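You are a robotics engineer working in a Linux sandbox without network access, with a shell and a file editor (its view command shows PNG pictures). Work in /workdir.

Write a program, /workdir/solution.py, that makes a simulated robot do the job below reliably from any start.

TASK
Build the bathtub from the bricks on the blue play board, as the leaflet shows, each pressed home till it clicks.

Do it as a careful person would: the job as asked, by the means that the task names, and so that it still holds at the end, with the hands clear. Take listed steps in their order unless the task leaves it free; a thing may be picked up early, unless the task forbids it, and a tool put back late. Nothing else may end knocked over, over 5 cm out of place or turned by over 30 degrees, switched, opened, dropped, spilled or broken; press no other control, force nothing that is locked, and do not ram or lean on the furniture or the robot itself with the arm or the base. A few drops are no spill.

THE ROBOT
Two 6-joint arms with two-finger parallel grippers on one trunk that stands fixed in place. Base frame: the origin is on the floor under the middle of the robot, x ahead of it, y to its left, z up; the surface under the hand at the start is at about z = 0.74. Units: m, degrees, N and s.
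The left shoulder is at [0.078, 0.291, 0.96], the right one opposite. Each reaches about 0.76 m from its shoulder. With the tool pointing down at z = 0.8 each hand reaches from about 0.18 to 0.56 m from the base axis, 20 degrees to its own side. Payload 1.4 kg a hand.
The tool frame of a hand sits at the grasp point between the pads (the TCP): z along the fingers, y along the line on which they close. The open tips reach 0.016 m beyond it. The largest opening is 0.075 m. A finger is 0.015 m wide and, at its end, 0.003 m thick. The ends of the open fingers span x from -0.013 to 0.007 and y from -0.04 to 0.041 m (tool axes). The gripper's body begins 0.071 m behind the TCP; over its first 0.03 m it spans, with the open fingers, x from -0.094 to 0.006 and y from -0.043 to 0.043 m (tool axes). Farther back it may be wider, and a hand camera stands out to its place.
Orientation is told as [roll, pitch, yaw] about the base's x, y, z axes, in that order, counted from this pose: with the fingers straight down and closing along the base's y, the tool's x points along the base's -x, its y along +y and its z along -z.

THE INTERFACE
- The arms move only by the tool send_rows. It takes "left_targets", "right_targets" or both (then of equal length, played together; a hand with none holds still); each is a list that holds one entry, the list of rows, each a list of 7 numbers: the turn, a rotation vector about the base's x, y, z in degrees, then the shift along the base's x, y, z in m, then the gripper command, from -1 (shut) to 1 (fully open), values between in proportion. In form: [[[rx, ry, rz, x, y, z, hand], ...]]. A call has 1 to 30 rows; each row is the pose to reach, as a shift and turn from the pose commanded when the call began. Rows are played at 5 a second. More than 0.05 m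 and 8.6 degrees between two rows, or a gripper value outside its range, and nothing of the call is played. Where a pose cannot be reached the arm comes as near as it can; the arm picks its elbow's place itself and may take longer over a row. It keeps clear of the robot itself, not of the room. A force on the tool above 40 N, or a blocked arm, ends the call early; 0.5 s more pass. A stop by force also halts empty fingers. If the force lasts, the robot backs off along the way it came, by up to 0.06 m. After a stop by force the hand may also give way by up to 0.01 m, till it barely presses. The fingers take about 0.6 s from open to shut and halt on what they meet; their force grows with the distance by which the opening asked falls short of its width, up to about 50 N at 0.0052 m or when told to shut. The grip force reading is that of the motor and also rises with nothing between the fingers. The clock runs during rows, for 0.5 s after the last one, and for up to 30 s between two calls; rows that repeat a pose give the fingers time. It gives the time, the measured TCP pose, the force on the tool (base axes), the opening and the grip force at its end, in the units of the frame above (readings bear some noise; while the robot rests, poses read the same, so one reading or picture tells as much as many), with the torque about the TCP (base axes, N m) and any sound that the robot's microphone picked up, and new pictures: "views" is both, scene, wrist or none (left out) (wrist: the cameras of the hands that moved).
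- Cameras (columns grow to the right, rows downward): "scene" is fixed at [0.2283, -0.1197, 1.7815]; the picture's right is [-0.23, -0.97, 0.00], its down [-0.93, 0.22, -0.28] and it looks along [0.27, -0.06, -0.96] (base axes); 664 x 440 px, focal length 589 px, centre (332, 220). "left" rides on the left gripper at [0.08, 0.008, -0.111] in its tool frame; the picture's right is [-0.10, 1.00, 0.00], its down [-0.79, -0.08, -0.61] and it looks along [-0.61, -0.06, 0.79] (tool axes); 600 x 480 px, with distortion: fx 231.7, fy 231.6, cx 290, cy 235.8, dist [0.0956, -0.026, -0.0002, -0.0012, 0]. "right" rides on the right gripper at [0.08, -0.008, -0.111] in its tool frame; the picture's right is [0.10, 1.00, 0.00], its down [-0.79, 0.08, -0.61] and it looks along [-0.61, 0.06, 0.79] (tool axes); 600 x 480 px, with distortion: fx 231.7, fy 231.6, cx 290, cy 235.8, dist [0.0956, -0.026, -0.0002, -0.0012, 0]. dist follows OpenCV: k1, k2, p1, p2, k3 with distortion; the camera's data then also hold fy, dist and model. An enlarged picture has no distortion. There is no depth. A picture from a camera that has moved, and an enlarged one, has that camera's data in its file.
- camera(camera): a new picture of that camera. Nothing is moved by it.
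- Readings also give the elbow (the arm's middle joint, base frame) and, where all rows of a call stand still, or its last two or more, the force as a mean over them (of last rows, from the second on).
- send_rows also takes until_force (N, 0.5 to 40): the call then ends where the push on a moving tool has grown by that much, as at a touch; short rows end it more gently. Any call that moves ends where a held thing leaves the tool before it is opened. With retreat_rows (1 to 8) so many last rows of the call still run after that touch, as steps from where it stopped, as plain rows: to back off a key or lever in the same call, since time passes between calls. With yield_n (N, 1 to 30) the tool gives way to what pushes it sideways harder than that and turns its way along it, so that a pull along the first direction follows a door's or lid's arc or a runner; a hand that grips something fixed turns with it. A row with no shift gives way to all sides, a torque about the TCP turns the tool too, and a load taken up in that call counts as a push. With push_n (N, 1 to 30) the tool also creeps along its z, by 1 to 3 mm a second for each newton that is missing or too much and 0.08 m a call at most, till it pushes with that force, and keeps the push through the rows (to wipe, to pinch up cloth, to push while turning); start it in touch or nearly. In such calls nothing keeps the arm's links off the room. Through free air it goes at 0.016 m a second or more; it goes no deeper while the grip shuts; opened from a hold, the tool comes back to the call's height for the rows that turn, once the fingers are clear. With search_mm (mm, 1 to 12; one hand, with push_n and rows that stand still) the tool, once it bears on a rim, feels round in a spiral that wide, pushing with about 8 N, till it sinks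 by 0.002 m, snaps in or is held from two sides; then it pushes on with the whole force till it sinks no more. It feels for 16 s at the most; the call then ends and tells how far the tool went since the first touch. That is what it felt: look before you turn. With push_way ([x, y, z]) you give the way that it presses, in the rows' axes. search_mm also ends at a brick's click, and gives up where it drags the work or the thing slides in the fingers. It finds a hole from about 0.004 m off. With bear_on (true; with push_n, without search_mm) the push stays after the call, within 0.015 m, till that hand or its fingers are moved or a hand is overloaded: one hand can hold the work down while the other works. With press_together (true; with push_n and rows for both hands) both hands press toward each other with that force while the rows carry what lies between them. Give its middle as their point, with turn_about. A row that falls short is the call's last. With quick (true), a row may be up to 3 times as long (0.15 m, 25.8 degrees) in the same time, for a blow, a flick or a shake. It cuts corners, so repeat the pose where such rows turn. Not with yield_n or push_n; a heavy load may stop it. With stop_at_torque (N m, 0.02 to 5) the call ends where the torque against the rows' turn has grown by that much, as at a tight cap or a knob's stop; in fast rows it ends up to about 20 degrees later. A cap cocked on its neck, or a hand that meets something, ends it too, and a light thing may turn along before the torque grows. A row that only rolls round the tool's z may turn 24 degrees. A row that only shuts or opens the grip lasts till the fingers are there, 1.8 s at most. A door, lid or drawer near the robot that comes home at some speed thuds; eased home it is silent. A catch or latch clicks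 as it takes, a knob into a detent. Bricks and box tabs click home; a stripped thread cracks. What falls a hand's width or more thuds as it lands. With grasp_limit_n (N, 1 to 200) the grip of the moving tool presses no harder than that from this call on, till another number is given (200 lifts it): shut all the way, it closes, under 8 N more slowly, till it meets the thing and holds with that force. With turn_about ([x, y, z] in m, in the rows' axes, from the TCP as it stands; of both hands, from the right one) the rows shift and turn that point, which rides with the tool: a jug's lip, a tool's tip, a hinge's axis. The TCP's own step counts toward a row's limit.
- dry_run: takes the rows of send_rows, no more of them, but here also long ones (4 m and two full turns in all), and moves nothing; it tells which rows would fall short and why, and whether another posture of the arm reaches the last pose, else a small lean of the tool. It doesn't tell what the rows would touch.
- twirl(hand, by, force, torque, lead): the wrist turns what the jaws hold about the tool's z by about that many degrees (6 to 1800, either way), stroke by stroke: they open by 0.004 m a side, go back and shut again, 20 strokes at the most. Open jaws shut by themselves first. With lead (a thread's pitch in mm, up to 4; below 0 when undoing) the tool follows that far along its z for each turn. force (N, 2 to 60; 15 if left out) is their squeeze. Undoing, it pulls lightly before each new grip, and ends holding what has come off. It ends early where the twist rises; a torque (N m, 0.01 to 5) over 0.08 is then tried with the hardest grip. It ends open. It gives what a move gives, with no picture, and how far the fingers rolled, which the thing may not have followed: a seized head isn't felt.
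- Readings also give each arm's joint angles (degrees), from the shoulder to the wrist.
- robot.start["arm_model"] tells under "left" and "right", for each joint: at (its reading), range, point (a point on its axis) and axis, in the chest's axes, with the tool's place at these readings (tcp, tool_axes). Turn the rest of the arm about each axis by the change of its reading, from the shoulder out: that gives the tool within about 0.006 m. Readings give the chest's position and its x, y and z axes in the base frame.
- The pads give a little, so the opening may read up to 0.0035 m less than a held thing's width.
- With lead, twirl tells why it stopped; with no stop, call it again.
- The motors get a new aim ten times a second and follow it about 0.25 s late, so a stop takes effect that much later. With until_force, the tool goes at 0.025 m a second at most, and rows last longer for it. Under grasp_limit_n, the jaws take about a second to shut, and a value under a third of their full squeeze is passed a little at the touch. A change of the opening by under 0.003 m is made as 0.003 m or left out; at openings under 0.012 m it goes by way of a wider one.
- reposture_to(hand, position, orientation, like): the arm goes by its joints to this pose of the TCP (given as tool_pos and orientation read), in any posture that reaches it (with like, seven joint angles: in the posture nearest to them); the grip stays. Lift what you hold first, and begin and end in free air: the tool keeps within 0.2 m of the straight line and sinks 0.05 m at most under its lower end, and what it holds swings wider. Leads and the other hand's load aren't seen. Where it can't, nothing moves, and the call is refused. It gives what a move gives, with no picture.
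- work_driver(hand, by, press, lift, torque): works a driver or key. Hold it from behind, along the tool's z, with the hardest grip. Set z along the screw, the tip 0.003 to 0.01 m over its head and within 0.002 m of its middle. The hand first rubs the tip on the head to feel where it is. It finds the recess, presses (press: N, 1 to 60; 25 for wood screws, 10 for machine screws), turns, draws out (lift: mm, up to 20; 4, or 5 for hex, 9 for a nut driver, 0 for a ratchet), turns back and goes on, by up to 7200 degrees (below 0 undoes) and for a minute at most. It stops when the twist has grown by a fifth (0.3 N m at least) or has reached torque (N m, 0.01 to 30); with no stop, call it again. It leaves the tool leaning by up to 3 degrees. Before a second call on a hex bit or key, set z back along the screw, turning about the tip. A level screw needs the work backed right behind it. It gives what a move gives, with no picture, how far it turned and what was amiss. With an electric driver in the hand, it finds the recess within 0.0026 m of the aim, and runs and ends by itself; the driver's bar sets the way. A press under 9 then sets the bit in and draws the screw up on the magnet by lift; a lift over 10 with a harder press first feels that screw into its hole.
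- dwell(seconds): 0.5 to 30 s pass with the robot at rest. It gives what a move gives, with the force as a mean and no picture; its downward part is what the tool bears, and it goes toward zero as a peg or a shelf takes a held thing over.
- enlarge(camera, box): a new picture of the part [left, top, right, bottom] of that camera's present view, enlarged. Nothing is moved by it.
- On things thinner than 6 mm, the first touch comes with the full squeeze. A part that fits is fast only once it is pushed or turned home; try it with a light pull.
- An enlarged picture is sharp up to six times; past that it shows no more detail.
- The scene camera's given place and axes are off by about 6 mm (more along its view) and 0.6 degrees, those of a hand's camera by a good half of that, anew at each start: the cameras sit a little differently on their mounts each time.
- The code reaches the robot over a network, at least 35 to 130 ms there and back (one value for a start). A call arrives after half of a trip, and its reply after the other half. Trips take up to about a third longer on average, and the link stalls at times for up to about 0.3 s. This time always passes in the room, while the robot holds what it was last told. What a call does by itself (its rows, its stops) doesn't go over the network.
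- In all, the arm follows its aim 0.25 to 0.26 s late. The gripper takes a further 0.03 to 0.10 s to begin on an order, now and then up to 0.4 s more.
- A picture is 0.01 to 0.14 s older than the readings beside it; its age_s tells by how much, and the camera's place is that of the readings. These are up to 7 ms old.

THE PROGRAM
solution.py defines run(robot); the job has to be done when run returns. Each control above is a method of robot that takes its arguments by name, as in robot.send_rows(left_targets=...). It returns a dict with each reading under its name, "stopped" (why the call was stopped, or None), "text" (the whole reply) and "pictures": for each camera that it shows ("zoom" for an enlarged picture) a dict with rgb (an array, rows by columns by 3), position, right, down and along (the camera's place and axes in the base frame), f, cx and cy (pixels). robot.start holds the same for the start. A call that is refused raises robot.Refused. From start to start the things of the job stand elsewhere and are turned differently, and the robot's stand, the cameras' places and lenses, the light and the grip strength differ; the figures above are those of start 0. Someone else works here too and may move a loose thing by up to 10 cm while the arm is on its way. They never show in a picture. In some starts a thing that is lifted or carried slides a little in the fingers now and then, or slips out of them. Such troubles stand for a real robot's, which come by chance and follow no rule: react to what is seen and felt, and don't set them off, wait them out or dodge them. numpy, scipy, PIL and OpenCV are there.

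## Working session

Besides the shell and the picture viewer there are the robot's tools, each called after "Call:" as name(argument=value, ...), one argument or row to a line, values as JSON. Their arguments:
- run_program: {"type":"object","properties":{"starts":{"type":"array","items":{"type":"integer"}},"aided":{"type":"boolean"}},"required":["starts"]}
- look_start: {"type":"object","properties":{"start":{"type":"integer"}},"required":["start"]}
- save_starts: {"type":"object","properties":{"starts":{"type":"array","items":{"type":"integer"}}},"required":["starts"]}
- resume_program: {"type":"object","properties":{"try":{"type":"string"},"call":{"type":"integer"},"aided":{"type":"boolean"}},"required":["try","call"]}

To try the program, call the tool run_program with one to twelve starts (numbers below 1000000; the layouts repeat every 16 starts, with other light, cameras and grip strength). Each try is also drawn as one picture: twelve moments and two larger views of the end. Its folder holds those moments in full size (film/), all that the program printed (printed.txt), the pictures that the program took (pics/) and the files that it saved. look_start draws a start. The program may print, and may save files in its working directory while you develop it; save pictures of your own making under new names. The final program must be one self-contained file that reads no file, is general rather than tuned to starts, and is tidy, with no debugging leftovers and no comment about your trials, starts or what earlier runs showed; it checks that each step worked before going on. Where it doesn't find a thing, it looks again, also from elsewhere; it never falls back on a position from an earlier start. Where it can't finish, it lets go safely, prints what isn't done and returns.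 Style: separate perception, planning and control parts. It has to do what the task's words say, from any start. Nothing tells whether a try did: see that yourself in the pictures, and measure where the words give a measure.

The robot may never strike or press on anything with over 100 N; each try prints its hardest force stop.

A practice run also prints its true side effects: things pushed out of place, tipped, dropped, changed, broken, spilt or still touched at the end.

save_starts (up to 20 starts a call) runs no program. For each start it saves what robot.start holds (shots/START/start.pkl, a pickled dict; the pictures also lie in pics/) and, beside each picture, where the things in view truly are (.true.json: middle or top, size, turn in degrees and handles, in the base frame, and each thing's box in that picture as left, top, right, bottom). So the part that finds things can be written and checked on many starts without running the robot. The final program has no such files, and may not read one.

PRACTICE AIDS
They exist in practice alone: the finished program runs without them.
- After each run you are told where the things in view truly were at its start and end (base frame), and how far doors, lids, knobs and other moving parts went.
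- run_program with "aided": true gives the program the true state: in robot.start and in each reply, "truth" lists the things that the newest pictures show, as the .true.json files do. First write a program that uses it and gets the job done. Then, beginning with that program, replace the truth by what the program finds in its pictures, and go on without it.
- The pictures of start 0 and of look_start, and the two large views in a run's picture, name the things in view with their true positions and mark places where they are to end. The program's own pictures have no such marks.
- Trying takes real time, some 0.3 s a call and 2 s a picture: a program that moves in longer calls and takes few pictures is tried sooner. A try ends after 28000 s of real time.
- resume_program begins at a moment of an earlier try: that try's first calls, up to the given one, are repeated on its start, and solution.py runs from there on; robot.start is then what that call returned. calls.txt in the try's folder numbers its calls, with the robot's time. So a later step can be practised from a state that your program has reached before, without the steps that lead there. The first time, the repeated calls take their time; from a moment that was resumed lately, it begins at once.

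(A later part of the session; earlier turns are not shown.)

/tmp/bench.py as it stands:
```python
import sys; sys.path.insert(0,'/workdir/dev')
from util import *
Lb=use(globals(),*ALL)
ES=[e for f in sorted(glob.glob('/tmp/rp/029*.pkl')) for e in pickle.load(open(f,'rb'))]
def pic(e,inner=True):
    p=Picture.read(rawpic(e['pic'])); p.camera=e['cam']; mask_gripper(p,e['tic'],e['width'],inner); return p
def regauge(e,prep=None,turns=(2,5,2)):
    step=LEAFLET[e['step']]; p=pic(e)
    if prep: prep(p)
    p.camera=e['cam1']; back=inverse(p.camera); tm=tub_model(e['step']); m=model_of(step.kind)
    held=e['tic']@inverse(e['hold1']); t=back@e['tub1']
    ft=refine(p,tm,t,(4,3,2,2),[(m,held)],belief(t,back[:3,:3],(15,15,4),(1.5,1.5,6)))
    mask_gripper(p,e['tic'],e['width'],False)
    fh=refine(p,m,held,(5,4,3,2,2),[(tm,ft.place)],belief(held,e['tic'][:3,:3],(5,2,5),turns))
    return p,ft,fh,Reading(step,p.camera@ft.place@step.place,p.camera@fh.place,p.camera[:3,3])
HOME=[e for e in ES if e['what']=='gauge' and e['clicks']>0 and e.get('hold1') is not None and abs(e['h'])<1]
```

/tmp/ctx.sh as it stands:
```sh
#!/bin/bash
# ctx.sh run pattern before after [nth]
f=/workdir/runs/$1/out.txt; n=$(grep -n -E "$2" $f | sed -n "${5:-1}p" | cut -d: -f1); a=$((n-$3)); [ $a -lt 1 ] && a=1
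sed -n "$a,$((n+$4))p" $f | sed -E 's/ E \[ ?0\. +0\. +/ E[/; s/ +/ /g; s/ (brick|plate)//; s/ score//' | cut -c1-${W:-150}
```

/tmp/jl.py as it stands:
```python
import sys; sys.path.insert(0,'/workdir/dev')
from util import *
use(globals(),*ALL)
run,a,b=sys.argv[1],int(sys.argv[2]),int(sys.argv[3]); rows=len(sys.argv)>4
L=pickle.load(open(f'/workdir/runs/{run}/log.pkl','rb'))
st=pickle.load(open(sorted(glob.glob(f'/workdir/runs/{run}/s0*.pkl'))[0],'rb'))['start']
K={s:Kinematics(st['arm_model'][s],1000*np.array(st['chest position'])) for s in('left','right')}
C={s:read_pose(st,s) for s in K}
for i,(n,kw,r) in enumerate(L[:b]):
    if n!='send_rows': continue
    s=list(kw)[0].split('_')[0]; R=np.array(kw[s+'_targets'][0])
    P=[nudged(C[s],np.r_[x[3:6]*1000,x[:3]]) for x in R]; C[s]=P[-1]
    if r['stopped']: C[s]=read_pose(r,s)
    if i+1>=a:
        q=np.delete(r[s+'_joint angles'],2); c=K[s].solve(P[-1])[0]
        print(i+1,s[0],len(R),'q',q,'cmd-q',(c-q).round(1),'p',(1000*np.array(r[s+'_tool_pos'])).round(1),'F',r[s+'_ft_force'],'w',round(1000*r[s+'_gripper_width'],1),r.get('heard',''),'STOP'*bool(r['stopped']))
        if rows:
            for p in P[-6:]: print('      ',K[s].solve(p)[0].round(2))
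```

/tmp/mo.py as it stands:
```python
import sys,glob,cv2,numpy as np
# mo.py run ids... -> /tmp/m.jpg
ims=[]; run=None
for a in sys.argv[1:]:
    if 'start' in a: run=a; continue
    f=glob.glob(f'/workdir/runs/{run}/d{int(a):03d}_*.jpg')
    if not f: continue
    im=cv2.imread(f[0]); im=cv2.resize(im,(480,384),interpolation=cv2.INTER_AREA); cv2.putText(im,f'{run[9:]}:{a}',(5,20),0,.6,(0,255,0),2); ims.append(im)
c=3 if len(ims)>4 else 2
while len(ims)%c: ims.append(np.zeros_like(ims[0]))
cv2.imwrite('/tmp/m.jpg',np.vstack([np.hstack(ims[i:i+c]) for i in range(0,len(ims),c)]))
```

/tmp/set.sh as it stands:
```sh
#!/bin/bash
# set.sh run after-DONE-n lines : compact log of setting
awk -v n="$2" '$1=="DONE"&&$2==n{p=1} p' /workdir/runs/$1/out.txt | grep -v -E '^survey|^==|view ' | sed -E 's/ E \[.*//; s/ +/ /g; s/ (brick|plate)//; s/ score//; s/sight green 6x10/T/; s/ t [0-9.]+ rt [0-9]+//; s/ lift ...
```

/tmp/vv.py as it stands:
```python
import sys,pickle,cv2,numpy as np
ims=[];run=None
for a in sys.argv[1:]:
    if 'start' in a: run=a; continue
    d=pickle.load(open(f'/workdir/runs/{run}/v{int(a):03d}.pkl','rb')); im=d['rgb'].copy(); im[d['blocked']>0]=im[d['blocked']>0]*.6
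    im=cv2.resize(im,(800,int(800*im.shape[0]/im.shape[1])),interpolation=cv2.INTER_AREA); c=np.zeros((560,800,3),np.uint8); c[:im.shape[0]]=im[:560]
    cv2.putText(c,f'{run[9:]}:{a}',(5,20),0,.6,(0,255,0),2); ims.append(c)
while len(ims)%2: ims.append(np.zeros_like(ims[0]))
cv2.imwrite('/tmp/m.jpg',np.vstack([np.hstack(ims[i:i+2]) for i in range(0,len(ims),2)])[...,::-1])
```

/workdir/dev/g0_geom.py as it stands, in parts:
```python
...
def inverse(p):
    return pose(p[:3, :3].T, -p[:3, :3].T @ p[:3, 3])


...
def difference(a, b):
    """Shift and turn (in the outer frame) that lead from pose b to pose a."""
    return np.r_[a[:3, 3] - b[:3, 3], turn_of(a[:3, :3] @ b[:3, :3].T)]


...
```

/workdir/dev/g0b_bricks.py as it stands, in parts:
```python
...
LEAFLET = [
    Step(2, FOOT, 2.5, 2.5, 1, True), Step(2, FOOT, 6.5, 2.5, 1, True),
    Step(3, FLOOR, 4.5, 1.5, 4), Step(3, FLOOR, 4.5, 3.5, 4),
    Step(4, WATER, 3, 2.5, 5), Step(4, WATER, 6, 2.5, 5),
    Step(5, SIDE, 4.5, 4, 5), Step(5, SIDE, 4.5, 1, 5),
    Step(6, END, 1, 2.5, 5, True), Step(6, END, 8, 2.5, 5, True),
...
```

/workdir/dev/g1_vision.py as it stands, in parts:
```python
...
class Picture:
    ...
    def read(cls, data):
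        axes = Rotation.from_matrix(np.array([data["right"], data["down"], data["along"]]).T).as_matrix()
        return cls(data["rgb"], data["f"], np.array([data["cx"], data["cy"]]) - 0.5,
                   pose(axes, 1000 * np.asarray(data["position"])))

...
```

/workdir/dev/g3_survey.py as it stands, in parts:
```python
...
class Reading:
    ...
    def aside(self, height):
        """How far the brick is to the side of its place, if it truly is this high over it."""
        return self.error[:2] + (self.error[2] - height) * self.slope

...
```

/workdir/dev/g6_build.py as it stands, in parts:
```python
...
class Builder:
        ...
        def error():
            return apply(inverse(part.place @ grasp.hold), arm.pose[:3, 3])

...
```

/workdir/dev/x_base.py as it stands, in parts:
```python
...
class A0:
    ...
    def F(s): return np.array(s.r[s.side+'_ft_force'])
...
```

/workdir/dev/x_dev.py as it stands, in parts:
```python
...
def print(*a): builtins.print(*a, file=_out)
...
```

```bash
cd /workdir; W=150 /tmp/set.sh 029_start25 12 1 200 | grep -v '^ hop\|^ at\|^ mouth\|sight \(pur\|grey\|blue\)' | sed -E 's/^[0-9.]+\/[0-9.]+\[[-0-9.]+ //' | head -75
```

```text
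DONE 12 clicks 1 t 756.8 call 584 rt 3506
PICK purple 1x2 right at [511.55 -502.91 756.6] tilt 0 tool z [0. 0. -1.] t 756.8
 shut w 14.6 of 15.4 60.1
SET purple 1x2
H270 0.71/0.63 [-0.26 -0.38 2.52 0.74 0.88 0.52]  gauge [1.17 -1.5 15.36 -2.29 0.84 -0.64] h 16.72 lean 0.12
H272 0.72/0.66 [-0.25 -0.38 2.45 0.63 0.82 0.38]  gauge [-1.15 2.74 8.69 0.24 0.1 0.47] h 7.73 lean 0.01
H274 0.71/0.65 [-0.33 -0.32 2.58 0.77 0.77 0.3]  gauge [0.6 0.82 3.84 0.15 -0.46 0.06] h 4.68 lean 0.06
H276 0.73/0.68 [-0.34 -0.63 2.62 1.42 0.84 0.33]  gauge [-1.05 -0.41 3.53 -0.74 -0.02 0.03] h 2.20 lean 0.00
H278 0.71/0.66 [-0.28 -0.4 2.48 0.74 0.68 0.64]  gauge [0.2 0.43 3.89 0.11 -0.49 -0.28] h 4.19 lean 0.07
H280 0.72/0.68 [-0.32 -0.32 2.58 0.57 0.65 0.61]  gauge [0.79 0.39 4.24 0.26 -0.69 -0.25] h 5.24 lean 0.10
H282 0.74/0.67 [-0.22 -0.54 2.41 1. 0.84 0.43]  gauge [-0.73 -0.44 3.87 -0.35 -0.21 -0.07] h 2.92 lean 0.03
H284 0.73/0.69 [-0.38 -0.47 2.63 0.93 0.7 0.39]  gauge [0.48 -0.41 3. -0.24 -0.6 0.1] h 3.52 lean 0.08
H286 0.70/0.63 [-0.34 -0.56 2.56 1.12 0.61 0.71]  gauge [0.44 -0.51 2.42 -0.44 -0.53 -0.32] h 2.88 lean 0.07
H288 0.71/0.65 [-0.38 -0.52 2.65 1.13 0.77 0.26]  gauge [0.48 -0.48 2.42 -0.35 -0.71 -0.2] h 2.92 lean 0.10
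H290 0.71/0.65 [-0.34 -0.51 2.64 1.11 0.89 0.21]  gauge [0.47 -0.45 2.43 -0.3 -0.49 -0.17] h 2.93 lean 0.07
H292 0.71/0.63 [-0.34 -0.53 2.64 1.22 0.83 0.18]  gauge [0.47 -0.48 2.55 -0.28 -0.7 -0.13] h 3.03 lean 0.10
H294 0.70/0.62 [-0.27 -0.26 2.5 0.52 0.73 0.47]  gauge [1.75 0.25 4.06 0.56 -1.15 -0.44] h 6.14 lean 0.16
H296 0.73/0.67 [-0.25 -0.67 2.44 1.42 0.73 0.46]  gauge [-0.71 -0.5 3.68 -0.46 -0.43 -0.45] h 2.75 lean 0.06
H298 0.70/0.65 [-0.28 -0.36 2.48 0.93 0.78 0.43]  gauge [0.88 0.44 3.98 0.2 -0.75 -0.42] h 5.09 lean 0.11
H300 0.69/0.65 [-0.31 -0.66 2.5 1.32 0.61 0.66]  gauge [0.42 -0.58 3.21 -0.31 -0.81 -0.4] h 3.62 lean 0.11
H302 0.71/0.63 [-0.44 -0.77 2.67 1.92 0.62 0.13]  gauge [0.52 -0.65 2.37 0.71 0.22 -0.01] h 2.87 lean 0.03
H304 0.74/0.68 [-0.32 -0.49 2.55 0.99 0.65 0.47]  gauge [0.43 -0.43 2.54 -0.55 0.02 -0.42] h 3.00 lean 0.00
H306 0.72/0.67 [-0.35 -0.37 2.52 0.67 0.45 0.76]  gauge [-0.55 0.16 3.56 -0.05 -0.09 -0.82] h 2.90 lean 0.01
press 29 right [0.05 0.09 0.82] dq [-0.2 0. 0. 0. -0.1 -1.] None
H308 0.70/0.60 [-0.43 -0.73 2.67 1.8 0.58 0.2]  gauge [-0.49 -0.37 3.41 -1.18 0.01 0.65] h 2.75 lean 0.00
press 38 right [1.18 -0.01 -0.65] dq [-0.7 -0.1 0.2 -0.2 -1.4 0.3] None
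H310 0.73/0.67 [-0.3 -0.39 2.41 0.64 0.65 0.68]  gauge [-0.61 0.14 3.73 1.48 0.26 -0.62] h 3.01 lean 0.03
[312] gauge [-1.59 -0.16 6.13 1.9 -1.42 0.46] h 3.28 lean 0.20
 tips [-0.3 -1.09 5.15]
press 38 right [0 0 0] dq [0. -0.1 0.3 -0.4 0. 0.] None
[314] gauge [-2.62 0.01 8.75 -0.12 -1.57 1.29] h 3.90 lean 0.22
[316] gauge [-2.6 0.01 8.63 -0.06 -1.76 1.27] h 4.11 lean 0.25
 tips [-0.8 -0.04 5.97]
press 38 right [0 0 0] dq [0. 0.1 -0.1 0.1 0.1 0.] None
[318] gauge [-2.29 0.12 7.76 -0.19 -1.47 1.17] h 3.56 lean 0.20
[320] gauge [-2.2 0.15 7.41 -0.32 -1.49 1.38] h 3.62 lean 0.21
 tips [-0.94 0.15 4.87]
press 38 right [0 0 0] dq [0. 0.2 -0.3 0.1 0. 0.] None
[322] gauge [-1.98 0.07 6.84 -0.4 -1.24 1.12] h 3.05 lean 0.17
SETBACK the purple 1x2 would not go home call 656
[328] gauge [-1.72 0. 6.05 -0.64 -1.44 0.94] h 3.27 lean 0.20
[330] gauge [-2.01 0.06 6.91 -0.6 -1.5 0.98] h 3.49 lean 0.21
 tips [-0.61 0.41 5.07]
press 38 right [0 0 0] dq [0. 0.3 -0.5 0.3 0. -0.1] None
[332] gauge [-2.13 0.11 7.32 -0.29 -1.35 1.16] h 3.28 lean 0.19
[334] gauge [-2.35 0.12 7.76 -0.17 -1.53 1.29] h 3.72 lean 0.21
 tips [-0.4 0.14 4.48]
 press stopped pped in row 8 (right hand): the arm was blocked (hand on som
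press 38 right [0 0 0] dq [0. 0.4 -0.5 1.1 0.1 0.] None
[336] gauge [-3.83 -0.09 7.42 -0.16 -1.41 1.19] h 0.48 lean 0.20
[338] gauge [-3.66 -0.09 6.95 -0.22 -1.41 1.01] h 0.50 lean 0.20
 tips [-0.01 -0.4 4.68]
 press stopped pped in row 7 (right hand): the arm was blocked (hand on som
press 38 right [0 0 0] dq [0. 0.5 -0.6 1.7 0. -0.1] None
[340] gauge [-4.74 -0.18 7.15 -0.05 -1.4 1.08] h -1.92 lean 0.20
SETBACK the purple 1x2 would not go home call 703
[346] gauge [-4.95 -0.43 7.46 -0.32 -1.81 0.46] h -0.70 lean 0.25
DONE 13 clicks 0 t 930.7 call 727 rt 4292
PICK grey 1x2 right at [416.87 44.4 754.07] tilt 16 tool z [0.28 0.03 -0.96] t 930.7
 shut w 14.7 of 15.4 59.8
SET grey 1x2
H352 0.64/0.60 [-1.57 -1.33 -0.08 2.91 -0.56 -0.57]  gauge [4.26 0.25 42.84 -2.85 -1.45 0.16] h 48.40 lean 0.20
H354 0.72/0.70 [-1.69 -0.07 0.3 -0.32 -0.55 0.93]  gauge [2.68 1.23 8.58 3.23 -0.6 -1.48] h 12.36 lean 0.09
H356 0.71/0.70 [-1.89 -0.11 0.58 -0.29 -0.28 0.26]  gauge [1.63 -1.62 3.72 0.5 -0.06 0.35] h 5.63 lean 0.01
H358 0.71/0.69 [-1.73 -0.1 0.38 -0.31 -0.53 0.72]  gauge [-0.06 1.49 3.91 1.41 0.23 -0.13] h 4.13 lean 0.03
H360 0.68/0.65 [-1.71 -0.77 0.24 1.43 -0.52 0.21]  gauge [-0.7 -0.65 3.98 -0.72 0.26 0.4] h 2.89 lean 0.04
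H362 0.66/0.64 [-1.65 -1.52 -0.08 3.65 -1.04 -0.06]  gauge [-0.43 -0.55 4.31 -2.71 -0.45 0.67] h 3.61 lean 0.06
H364 0.68/0.66 [-1.73 -0.31 0.29 0.42 -0.64 1.15]  gauge [-2.11 2.43 7.17 3.25 1. -1.08] h 4.97 lean 0.14
H366 0.68/0.67 [-1.64 -0.43 0.19 0.66 -0.54 1.23]  gauge [-0.82 -1.03 4.07 0.05 0.22 -0.2] h 2.72 lean 0.03
H368 0.65/0.63 [-1.67 -1.33 -0.01 3.11 -0.98 0.44]  gauge [-0.01 -0.74 4.15 -2.1 -0.72 0.64] h 3.98 lean 0.10
H370 0.73/0.70 [-1.63 -0.18 0.14 0.25 -0.58 0.84]  gauge [-1.67 1.45 8.62 2.75 0.49 -0.1] h 6.76 lean 0.06
H372 0.72/0.68 [-1.81 -0.32 0.41 0.37 -0.62 0.78]  gauge [0.09 -2.54 3.78 0.18 -0.02 -0.26] h 3.42 lean 0.00
H374 0.61/0.59 [-1.79 -1.3 0.21 3.09 -0.84 0.39]  gauge [0.16 -0.11 4.12 -1.55 -0.36 0.14] h 4.30 lean 0.05
H376 0.65/0.62 [-1.46 -1.96 -0.52 4.71 -1.29 -0.21]  gauge [0.77 -0.69 4.78 -3.15 -0.64 0.77] h 5.68 lean 0.08
H378 0.64/0.63 [-1.86 -0.78 0.49 2.13 -0.49 0.64]  gauge [1.86 2.04 7.78 2.37 0.47 -0.76] h 10.85 lean 0.06
```

```bash
cd /workdir; python /tmp/mo.py 029_start25 283 290 312 336 346 366
```

```text
(no output)
```

View /tmp/m.jpg

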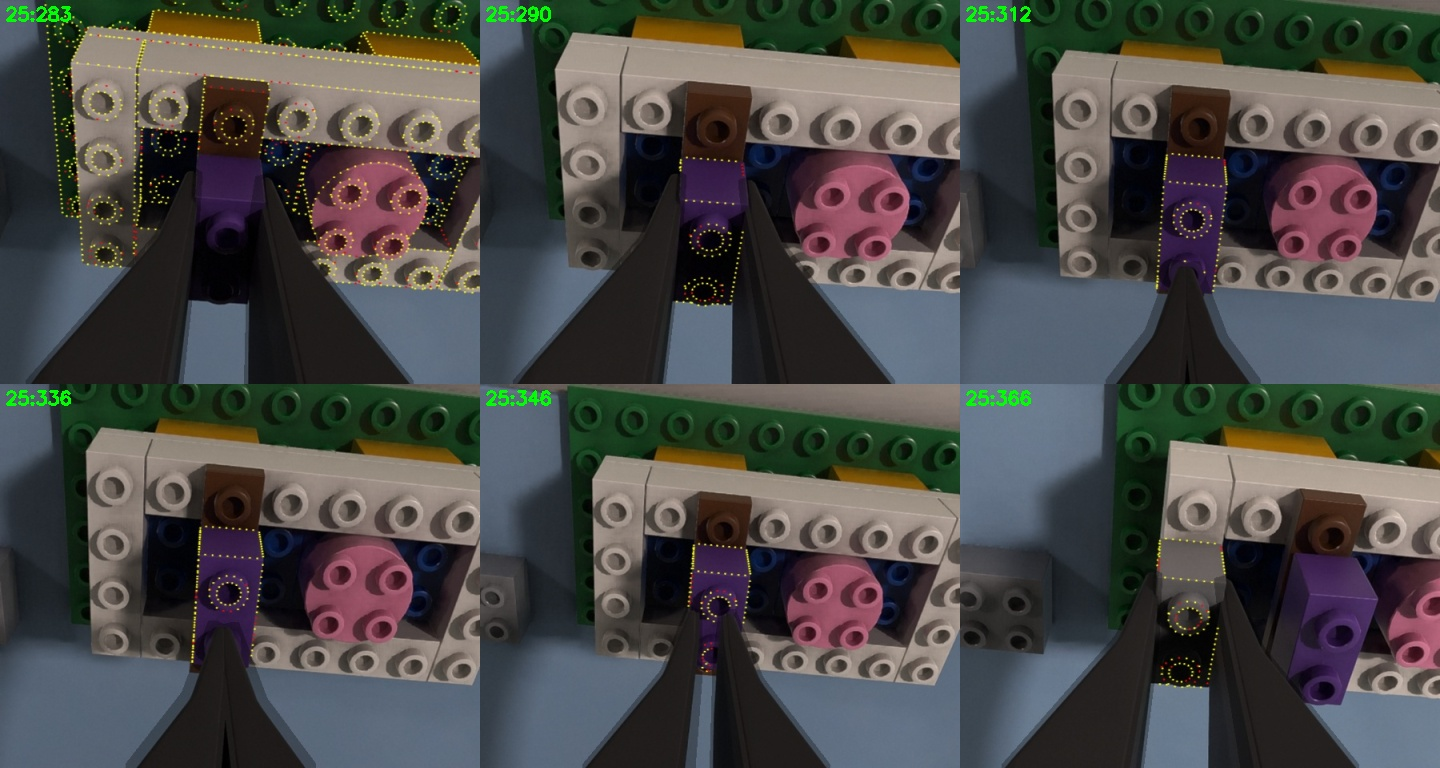

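```bash
cat > /tmp/b2.py <<'E'
exec(open('/tmp/bench.py').read())
def prep(p): p.smooth=cv2.GaussianBlur(255*((p.rgb.astype(np.float32)+14)/255)**2.2,(0,0),0.8)
G=[e for e in ES if e['what']=='gauge' and e.get('hold1') is not None]
R={};F={}
for a,b in zip(G,G[1:]):
    if a['run']==b['run'] and a['step']==b['step'] and a['clicks']==0 and b['clicks']>0 and b['reach']==4:
        p,ft,fh,r=regauge(a,prep); R.setdefault(str(LEAFLET[a['step']].kind),[]).append([r.error[2],r.centred_height,r.aside(r.centred_height)[1],r.lean,r.twist])
for a in G:
    if a['reach']==5 and a['error'][2]>6.5 and a['error'][2]<12:
        p,ft,fh,r=regauge(a,prep); d=difference(inverse(a['tic'])@fh.place,inverse(a['shut']))
        F.setdefault(str(LEAFLET[a['step']].kind),[]).append([d[1],d[3],d[5],d[1]+np.radians(d[3])*(inverse(a['shut'])[2,3]-11)])
print('engaged: z h cross lean twist  min | median | max')
for k,v in R.items(): v=np.array(v); print('%-22s'%k,len(v),v.min(0),np.median(v,0),v.max(0))
print('free: y roll yaw ypad')
for k,v in F.items(): v=np.array(v); print('%-22s'%k,len(v),np.median(v,0),v.std(0))
E
python /tmp/b2.py
```

```text
engaged: z h cross lean twist  min | median | max
yellow 2x4 brick       22 [ 3.2   3.16 -0.07  0.02  0.  ] [ 3.4   3.53 -0.01  0.1   0.01] [4.84 4.06 0.18 0.54 0.13]
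white 2x8 plate        21 [ 0.22  0.3  -0.02  0.01  0.  ] [ 3.43  3.45 -0.    0.12  0.02] [3.93 3.8  0.09 0.57 0.28]
blue 2x3 plate         19 [ 3.04  3.14 -0.09  0.01  0.  ] [ 3.34  3.59 -0.02  0.11  0.04] [4.2  3.78 0.1  0.25 0.08]
white 1x6 brick        14 [ 1.19  0.16 -0.02  0.    0.  ] [3.57 3.29 0.   0.1  0.03] [4.29 3.44 0.02 0.47 0.12]
white 1x4 brick        7 [ 3.05  2.65 -0.36  0.02  0.02] [ 4.76  3.04 -0.06  0.06  0.03] [5.   4.66 0.07 0.33 0.11]
pink 2x2 round brick   2 [3.   3.39 0.01 0.06 0.04] [3.28 3.52 0.02 0.07 0.05] [3.56 3.65 0.03 0.08 0.06]
brown 1x4 plate        2 [ 2.43  2.91 -0.19  0.01  0.02] [2.99 3.2  0.01 0.04 0.02] [3.56 3.49 0.22 0.06 0.02]
grey 1x2 brick         1 [ 2.86  3.1  -0.12  0.06  0.14] [ 2.86  3.1  -0.12  0.06  0.14] [ 2.86  3.1  -0.12  0.06  0.14]
free: y roll yaw ypad
white 2x8 plate        19 [ 0.08 -0.03 -0.07  0.06] [0.05 0.37 0.21 0.04]
blue 2x3 plate         15 [ 0.03 -0.15  0.02 -0.01] [0.07 0.39 0.51 0.05]
yellow 2x4 brick       18 [ 0.06 -0.17 -0.02  0.02] [0.08 0.29 0.12 0.03]
white 1x4 brick        9 [-0.1   0.56 -0.05  0.03] [0.32 0.94 0.12 0.07]
white 1x6 brick        12 [-0.12 -0.04 -0.07 -0.12] [0.4  1.12 0.1  0.07]
pink 2x2 round brick   1 [0.1  0.13 0.05 0.13] [0. 0. 0. 0.]
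brown 1x4 plate        2 [-0.08  0.85  0.04 -0.01] [0.   0.04 0.05 0.  ]
purple 1x2 brick       4 [-0.42  0.81  0.93 -0.22] [0.06 0.27 0.3  0.04]
grey 1x2 brick         6 [-0.17  0.29  0.95 -0.16] [0.58 1.48 0.2  0.15]
```

```bash
cd /workdir/runs; grep -l search_mm */solution.py | tr '\n' ' '; for f in $(grep -l search_mm */solution.py | head -8); do d=$(dirname $f); grep -h -o "search_mm[^)]*" $f | head -2; grep -h -i -E "felt|spiral|search|gave up|drag" $d/printed.txt $d/out.txt 2>/dev/null | cut -c1-330 | head -4; done
```

```text
011_start4/solution.py 012_start4/solution.py search_mm=4
search_mm=4
search t 55.4 T-cmd [ 5.94  2.43 -0.85 -0.06  0.09  0.12] p [ 509.9 -253.8  780.9] F [-0.9 -0.5 12.4] w 30.6 59.9 None {'the right tool went since the first touch': [0.0013, 0.0007, -0.0026]}
```

```bash
cd /workdir/runs; tail -32 012_start4/solution.py | cut -c1-200; cat 012_start4/out.txt 012_start4/printed.txt 2>/dev/null | tail -22 | cut -c1-260
```

```text
DOWN=pose(POINTING_DOWN)
import pickle,time
class Rec:
    def __init__(s,robot): s.robot=robot; s.start=robot.start; s.log=[('start',{},robot.start)]; s.Refused=robot.Refused
    def __getattr__(s,n):
        def f(**kw):
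            r=getattr(s.robot,n)(**kw); s.log.append((n,kw,r)); return r
        return f
    def save(s): pickle.dump(s.log,open('log.pkl','wb'))
import builtins
_out=open('out.txt','a',buffering=1)
def print(*a): builtins.print(*a,file=_out)
class Ex:
    def __init__(s,robot,src,kind):
        s.a=A1(robot,'right'); s.a.load(src+'/a.pkl'); s.B,s.H,s.goal=pickle.load(open(src+'/s.pkl','rb'))
        s.G=inverse(s.B)@s.goal
        s.MB=Model([(Kind('g',10,6,PLATE),pose())]); s.MY=Model([(kind,pose())],1.5,16); s.n=0; s.B0=s.B
    def see(s):
        a=s.a; pic=a.look(apply(a.tool,[0,0,20]),70); mask_gripper(pic,a.tool,a.w)
        f=find(pic,s.MB,inverse(a.cam)@s.B,20,screens=[(s.MY,a.tool@s.H)])
        mask_gripper(pic,a.tool,a.w,False); P=a.tool@s.H
        g=find(pic,s.MY,P,20,belief(P,a.tool[:3,:3],(5,2,5),(2,5,2))); s.H=inverse(a.tool)@g.place
        a.E=difference(s.B@inverse(f.place)@a.tool,a.T)
        s.err=difference(a.true@s.H,s.goal)
        print('   err',s.err,'held',difference(s.H,inverse(DOWN)),'E',a.E,'%.2f %.2f'%(f.score,g.score)); dump(f'q{s.n}',pic,[f,g]); s.n+=1
def run(robot):
    e=Ex(robot,'/workdir/runs/010_start4',Kind('y',4,2,BRICK)); a=e.a
    for n,rows in ((15,15),(30,20)):
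        a.play([a.cmd]*rows,push_n=n); a.say('push'); e.see()
        a.play([a.cmd]*2); a.say('after'); e.see()
    a.play([a.cmd]*5,push_n=25,search_mm=4); a.say('search'); print(a.r['text'][:200]); e.see()
    a.play([a.cmd]*2); a.say('after'); e.see()
push t 31.0 T-cmd [ 3.94  1.83  1.65  0.13 -0.91  0.42] p [ 507.9 -254.4  783.4] F [-0.1  0.7 12.9] w 30.6 60.0 None {}
   err [-0.   -0.57  5.05  0.22  0.56  0.21] held [-0.2   0.15 27.75 -0.86  0.91  0.09] E [-0.72  0.98  2.8  -1.54  0.94  1.68] 0.87 0.76
after t 32.3 T-cmd [ 3.94  1.83  1.65  0.13 -0.91  0.42] p [ 507.9 -254.4  783.4] F [-0.2 -0.8 13.3] w 30.6 59.6 None {}
   err [-0.06 -0.62  5.13  0.15  0.62  0.15] held [-0.14  0.1  27.68 -0.79  0.95  0.15] E [-0.71  0.98  2.81 -1.53  0.95  1.68] 0.87 0.76
push t 37.1 T-cmd [ 4.54  2.53 -1.55  0.14 -0.41  0.42] p [ 508.5 -253.7  780.2] F [-5.5 -0.6 29.1] w 30.6 60.1 None {}
   err [ 0.15 -0.6   4.9   0.01  0.53  0.2 ] held [-0.43  0.09 27.82 -0.68  0.4   0.07] E [-1.17  0.32  5.92 -1.56  0.91  1.66] 0.86 0.76
after t 38.4 T-cmd [ 4.54  2.53 -1.55  0.14 -0.41  0.42] p [ 508.5 -253.7  780.2] F [-4.8 -0.6 29.2] w 30.6 60.3 None {}
   err [ 0.12 -0.59  4.93  0.04  0.54  0.22] held [-0.39  0.11 27.78 -0.7   0.41  0.05] E [-1.15  0.32  5.91 -1.56  0.92  1.66] 0.86 0.76
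search t 55.4 T-cmd [ 5.94  2.43 -0.85 -0.06  0.09  0.12] p [ 509.9 -253.8  780.9] F [-0.9 -0.5 12.4] w 30.6 59.9 None {'the right tool went since the first touch': [0.0013, 0.0007, -0.0026]}
time: 55.4
left_tool_pos: [0.2792, 0.399, 0.9514]
left_orientation: [0.2, 0.1, 0.1]
left_ft_force: [-0.4, -0.2, 0.1]
left_mean force: [-0.52, -0.35, -0.21]
left_torque: [0.01, 0.03, 0.01]
left_gripper
   err [-0.85 -0.05  2.71 -0.49  3.3   0.03] held [ 0.33 -0.01 27.37 -0.43  2.55  0.05] E [-2.51  1.19  2.57 -1.56  1.06  1.8 ] 0.86 0.76
after t 56.7 T-cmd [ 5.94  2.43 -0.85 -0.06  0.09  0.12] p [ 509.9 -253.8  780.9] F [-1.6  0.8 10.9] w 30.6 59.6 None {}
   err [-0.97 -0.03  2.89 -0.45  3.35  0.1 ] held [ 0.44  0.   27.21 -0.48  2.61 -0.03] E [-2.52  1.2   2.59 -1.58  1.04  1.79] 0.85 0.75
```

```bash
cd /workdir/runs; grep -H -E 'SETBACK|HEARD [^c]|HEARD click [^N]' 029_*/out.txt 028_*/out.txt | sed -E 's/_start/ /; s/\/out.txt:/ /; s/\[[0-9]+\]//; s/ +/ /g; s/stopped in row//; s/the (right|left) arm was stopped://' | cut -c1-105 | awk '{k=$0; sub(/ call [0-9]+$/,"",k); if(k!=p) print; p=k}'; python - <<'E'
import glob,re,numpy as np
for f in sorted(glob.glob('/workdir/runs/029_*/out.txt')):
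    first=False
    for l in open(f):
        if 'shut w' in l: first=True
        m=re.search(r'\[(\d+)\]  held score (\S+) \[(.*)\]',l)
        if m and first:
            first=False; v=np.array(m[3].split(),float)
            if abs(v[0])>3.2 or abs(v[2])>3.2 or abs(v[3:]).max()>3.5 or float(m[2][:4])<.6: print(f[-10:-8],m[1],m[2],v)
E
```

```text
029 16 SETBACK   3 (right hand): the force on the tool passed its limit at 40 N (the readings are from af
029 16 HEARD thud None
029 16 SETBACK the blue 2x3 plate is not where it was call 215
029 17 SETBACK the green 6x10 plate is not in sight call 64
029 18 SETBACK the green 6x10 plate is not where it was call 433
029 18 SETBACK the white 1x4 brick would not go onto its studs call 623
029 18 SETBACK the green 6x10 plate is not where it was call 629
029 19 SETBACK the green 6x10 plate is not in sight call 64
029 19 SETBACK the white 2x8 plate is not where it was call 232
029 19 HEARD click  4 (right hand): the force on the tool passed its limit at 40 N (the readings are from
029 19 SETBACK the white 1x4 brick does not sit in the fingers as it should call 528
029 19 SETBACK the white 1x4 brick would not go onto its studs call 594
029 19 HEARD None  4 (right hand): the held thing left the tool; the commanded pose is now the measured o
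029 19 SETBACK   4 (right hand): the held thing left the tool; the commanded pose is now the measured one
029 19 SETBACK the pink 2x2 round brick is not where it was call 613
029 19 SETBACK the green 6x10 plate is not where it was call 675
029 19 HEARD pop None
029 19 SETBACK there is no way to move the pink 2x2 round brick call 681
029 20 SETBACK the white 1x6 brick would not go onto its studs call 320
029 20 SETBACK there is no way to move the white 1x6 brick call 339
029 21 HEARD click  5 (right hand): the force on the tool passed its limit at 40 N (the readings are from
029 21 SETBACK the purple 1x2 brick would not go onto its studs call 699
029 21 SETBACK the green 6x10 plate is not where it was call 733
029 21 HEARD pop, click, pop, pop None
029 21 HEARD pop None
029 21 SETBACK the green 6x10 plate is not in sight call 789
029 22 SETBACK the yellow 2x4 brick is not where it was call 55
029 22 HEARD click  5 (right hand): the force on the tool passed its limit at 40 N (the readings are from
029 22 HEARD click  4 (right hand): the force on the tool passed its limit at 40 N (the readings are from
029 22 SETBACK the white 1x6 brick is not where it was call 313
029 22 SETBACK there is no way to move the white 1x6 brick call 337
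029 23 SETBACK the yellow 2x4 brick is not where it was call 56
029 23 HEARD click  5 (right hand): the force on the tool passed its limit at 40 N (the readings are from
029 23 SETBACK the white 1x6 brick is not where it was call 456
029 23 SETBACK the green 6x10 plate is not in sight call 514
029 24 SETBACK the green 6x10 plate is not in sight call 64
029 24 HEARD pop None
029 24 SETBACK the white 2x8 plate is not where it was call 213
029 24 SETBACK there is no way to move the white 2x8 plate call 236
029 25 HEARD None  4 (right hand): the held thing left the tool; the commanded pose is now the measured o
029 25 SETBACK   4 (right hand): the held thing left the tool; the commanded pose is now the measured one
029 25 SETBACK the purple 1x2 brick would not go home call 656
029 25 SETBACK the grey 1x2 brick would not go onto its studs call 769
029 25 SETBACK the green 6x10 plate is not where it was call 848
029 25 SETBACK the blue 1x1 round brick would not go onto its studs call 922
029 25 HEARD click  7 (right hand): the arm was blocked (hand on something outside); the commanded pose i
029 25 HEARD pop None
029 25 HEARD pop, pop None
029 25 SETBACK the green 6x10 plate is not where it was call 944
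029 25 HEARD click  15 (right hand): the force on the tool passed its limit at 44 N (the readings are fro
029 25 SETBACK   15 (right hand): the force on the tool passed its limit at 44 N (the readings are from a
029 26 HEARD click  5 (right hand): the force on the tool passed its limit at 40 N (the readings are from
029 26 HEARD click  4 (right hand): the force on the tool passed its limit at 40 N (the readings are from
029 26 SETBACK the white 1x4 brick is not where it was call 351
029 26 SETBACK there is no way to move the white 1x4 brick call 367
029 27 HEARD click  4 (right hand): the force on the tool passed its limit at 40 N (the readings are from
029 27 SETBACK the white 1x6 brick is not where it was call 324
029 27 SETBACK the white 1x6 brick is not in sight call 380
029 27 SETBACK there is no way to move the white 1x6 brick call 390
028 1 SETBACK the white 1x4 brick is not where it was call 45
028 14 SETBACK the yellow 2x4 brick is not where it was call 121
028 14 SETBACK   4 (right hand): the force on the tool passed its limit at 40 N (the readings are from af
028 14 SETBACK the green 6x10 plate is not in sight call 268
028 3 SETBACK   1 (right hand): the arm was blocked; the commanded pose is now the measured one call 177
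028 3 SETBACK the green 6x10 plate is not in sight call 241
028 6 SETBACK   2 (right hand): the arm was blocked; the commanded pose is now the measured one call 170
028 6 SETBACK the green 6x10 plate is not where it was call 194
16 64 0.84/0.64 [-0.51  0.09  4.42 -0.36  0.23 -0.13]
16 77 0.86/0.72 [ 0.6  -0.09  4.23 -0.04 -0.9   0.05]
16 110 0.78/0.74 [-3.97 -1.06  8.36  0.01 -0.21 -0.61]
16 115 0.78/0.71 [-1.21 -1.81  4.55 -0.26 -1.39 -0.36]
19 119 0.77/0.75 [ 3.39  0.02  0.53 -0.15  0.73  0.07]
19 177 0.76/0.74 [-1.24 -0.5  -1.53  1.2  -3.98  0.57]
25 410 0.83/0.83 [ 0.3   0.25  5.02 -0.06  1.9   0.  ]
25 450 0.83/0.83 [-0.71  0.42  4.34 -0.96  0.93  0.01]
```

```bash
cd /workdir; W=130 /tmp/ctx.sh 029_start25 'held thing' 7 5 1; echo; W=130 /tmp/ctx.sh 029_start19 'SETBACK the white 2x8' 4 4 1; echo;  W=130 /tmp/ctx.sh 029_start23 'SETBACK the yellow' 2 5 1; echo; W=130 /tmp/ctx.sh 029_start18 'SETBACK the green' 4 7 1
```

```text
[103] sight blue 2x3 0.91/0.89 moved [-2.21 0.27 0. ] yaw -0.1 E[1.1 0.42 -1.43 -0.01]
[104] sight blue 2x3 0.79/0.78 moved [ 0.51 -0.34 0. ] yaw 0.1 E[1.34 0.26 -1.29 -0.01]
 mouth [ 1.74 -0.15 -7.85]
[105] sight blue 2x3 0.76/0.71 moved [ 0.2 -0.2 0. ] yaw -0.1 E[1.6 0.11 -1.21 -0.01]
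 at [ 0.46 -0.31 -1. ]
 shut w 8.1 of 9.3 60.2
SET blue 2x3
 HEARD None stopped in row 4 (right hand): the held thing left the tool; the commanded pose is now the measured one
SETBACK the right arm was stopped: stopped in row 4 (right hand): the held thing left the tool; the commanded pose is now the meas
[106] view wh6:93 wh4:89 pu2:86 gr4:86 gr2:66
survey missing ['blue 2x3']
[107] view bl6:92 wh4:90 pi4:90 bl6:86 re1:82 gr4:80
survey missing ['blue 1x1 round']

[80] sight white 2x8 0.78/0.10 moved [ 8.56 19.36 0. ] yaw 3.4 E[-7.19 -0.04 3.72 0.02]
== call 227 cpu 29 rt 1169
PICK white 2x8 left at [486.45 85.82 750.2 ] tilt 0 tool z [-0. 0. -1.] t 225.1
[81] sight white 2x8 0.80/0.31 moved [ 3.23 -16.86 0. ] yaw -2.7 E[0.6 -2.43 -2.68 -0.06]
[82]SETBACK the white 2x8 is not where it was call 232
[83] view wh16:93 wh4:93 br4:92 pi4:91 wh6:80 re1:76
survey missing []
== call 237 cpu 31 rt 1209
PICK white 2x8 left at [476.08 69.49 750.2 ] tilt 0 tool z [ 0. 0. -1.] t 305.0

== call 54 cpu 14 rt 354
PICK yellow 2x4 right at [485.05 -50.88 756.6 ] tilt 0 tool z [-0. -0. -1.] t 70.0
[11]SETBACK the yellow 2x4 is not where it was call 56
[12] view wh16:96 wh6:93 ye8:92 pi4:91 bl1:84 gr2:82 br4:72
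survey missing []
== call 62 cpu 15 rt 409
PICK yellow 2x4 right at [553.69 -21.76 756.6 ] tilt 0 tool z [-0. 0.09 -1. ] t 75.8
[13] sight yellow 2x4 0.94/0.92 moved [6.43 3.4 0. ] yaw -2.8 E[-5.85 -0.03 3.74 0.01]

[205] sight green 6x10 0.81/0.71 moved [ 0.07 0.29 -0. ] yaw 0.1 E[-0.46 1.47 1.9 0.01]
[206] held 0.68/0.53 [ 1.87 -0.58 -1.7 1.16 1.63 -0.16] w 14.4
 gauge [-0.66 -0.64 6.65 0.26 -0.67 0.2 ] h 5.68 lean 0.28 t 572.4 rt 2663
 hop [ 1.02 -0.39 0. 0. ] level 4.2 bias 2.23 lift 1.19 [0.53 0.24 0.26 0.17 0.29 0.41]
[207]SETBACK the green 6x10 is not where it was call 433
[208] held 0.63/0.53 [ 0.95 -0.18 -0.76 0.29 0.91 0.08] w 14.4
DOWN white 1x4 [ 1.95 -0.73 0.43 0.11 -0.41 -0.02] t 582.7
[209] view wh4:84 pu2:84 wh4:81
survey missing []
== call 445 cpu 38 rt 2738
PICK white 1x4 right at [ 380.02 -198.13 749.6 ] tilt 0 tool z [-0. -0. -1.] t 590.0
[210] sight white 1x4 0.89/0.85 moved [ 3.24 -2.51 0. ] yaw -0.7 E[-0.77 1.91 0.75 0.03]
```

```bash
cd /workdir; W=170 /tmp/ctx.sh 029_start26 'SETBACK the white 1x4' 14 8 1; grep -h -A9 'PICK.*tilt \(8[0-9]\|9[0-9]\)' runs/029_start21/out.txt | sed -E 's/ E \[.*//; s/ +/ /g' | cut -c1-150 | head -14
```

```text
 gauge [-0.43 0.08 0.61 0.13 0.07 0.1 ] h -0.01 lean 0.03 t 465.0 rt 1905
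DONE 9 clicks 1 t 468.1 call 331 rt 1915
== call 331 cpu 32 rt 1915
PICK white 1x4 left at [423.8 -1.4 747.78] tilt 90 tool z [ 0.57 -0.09 -0.82] t 400.2
[154] sight white 1x4 0.76/0.74 moved [ 1.85 -5.87 0. ] yaw -1.2 E[0.31 2.51 0.06 -0. ]
[155] sight white 1x4 0.78/0.73 moved [2.11 2.59 0. ] yaw -0.1 E[0.49 2.76 0.18 -0. ]
 mouth [ 3.42 0.33 -23.26]
[156] sight white 1x4 0.80/0.73 moved [ 0. -0.34 0. ] yaw 0.0 E[0.19 2.71 0.21 -0. ]
 at [0.85 2.86 0.67]
 shut w 63.0 of 63.4 54.1
[157] held 0.88/0.83 [-0.68 -0.11 -0.72 -0.4 -0.13 0.15] w 63.0
DOWN white 1x4 [ 3.91 -3.46 11.38 -0.27 -1.13 -0.23] t 494.4
== call 347 cpu 35 rt 2008
PICK white 1x4 right at [ 389.36 -133.46 749.6 ] tilt 0 tool z [ 0. 0. -1.] t 473.3
[158]SETBACK the white 1x4 is not where it was call 351
[159] view pi4:89 re1:85 gr2:85
survey missing ['blue 1x1 round']
[160] view gr4:88 pu2:86 wh4:60
survey missing ['blue 1x1 round']
[161] view pi4:89 re1:86 gr2:79 bl1:79 br4:72 bl1:62
survey missing []
== call 367 cpu 41 rt 2146
SETBACK there is no way to move the white 1x4 call 367
PICK white 1x6 brick left at [430.91 132.26 747.74] tilt 90 studs tool z [ 0.57 0.02 -0.82] t 288.0
[149] sight white 1x6 brick score 0.79/0.74 moved [-5.68 -0.65 0. ] yaw 0.1
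[150] sight white 1x6 brick score 0.79/0.72 moved [-0.2 1.82 0. ] yaw 0.2
 mouth [ 2.06 -0.39 -9.3 ]
[151] sight white 1x6 brick score 0.76/0.64 moved [-0.08 0.08 0. ] yaw 0.2
 at [ 0.72 -0.08 0.31]
 shut w 56.4 of 57.3 50.7
[152] held score 0.77/0.59 [-0.85 0.06 -0.33 -0.16 -0.08 -0.33] w 56.4
DOWN white 1x6 brick [ 3.52 -6.07 7.92 -0.55 -1.43 -0.16] t 484.6
== call 349 cpu 34 rt 2077
```

```bash
cd /workdir; python /tmp/jl.py 029_start26 340 347; python /tmp/mo.py 029_start26 157 158; cp /tmp/m.jpg /tmp/m1.jpg;  python /tmp/vv.py 029_start26 160; python - <<'E'
import cv2,numpy as np
a=cv2.imread('/tmp/m1.jpg'); b=cv2.imread('/tmp/m.jpg')[:,:800]; b=cv2.resize(b,(549,384)); cv2.imwrite('/tmp/m.jpg',np.hstack([a,b]))
E
```

```text
340 l 4 q [ 42.8  37.2 105.2   6.2 105.3  29.1] cmd-q [ 0.5 -1.3  1.2 -0.   0.9  0.5] p [420.   -1.3 787.8] F [0.4, -0.4, -0.3] w 63.0  
341 l 30 q [ 68.1  59.4  73.1  35.5 131.1 -98.4] cmd-q [ 0.2  0.2  0.1  0.1  0.  -0.7] p [ 382.1 -120.8  807.4] F [0.0, 1.2, 0.7] w 63.0  
342 l 5 q [  69.2   64.    71.2   33.5  132.1 -104.6] cmd-q [ 0.2 -0.   0.6 -0.9  0.2 -0.3] p [ 377.4 -131.6  780.7] F [-0.2, 3.5, 0.4] w 63.0  
344 l 5 q [  69.1   66.5   69.5   32.7  132.4 -104.5] cmd-q [ 0.   1.6  0.7 -2.  -0.7  0.7] p [ 379.  -133.9  767.9] F [-2.0, 4.9, 5.2] w 63.0  
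345 l 1 q [  69.1   66.4   69.4   32.5  132.6 -104.6] cmd-q [-0.  -0.6  1.  -0.4 -0.   0.1] p [ 380.5 -135.1  770.2] F [0.1, -1.3, 0.4] w 63.0  
346 l 3 q [  69.1   66.4   69.4   32.5  132.8 -104.6] cmd-q [-0.  -0.7  0.9 -0.6 -0.  -0. ] p [ 380.5 -135.1  770.5] F [-1.0, 2.7, 0.6] w 75.0  
347 l 5 q [  72.5   62.8   70.2   38.5  133.8 -100.4] cmd-q [ 0.2 -1.8  1.   0.3 -0.   0.5] p [ 352.1 -139.4  796.3] F [1.1, -0.2, -1.9] w 75.0  
```

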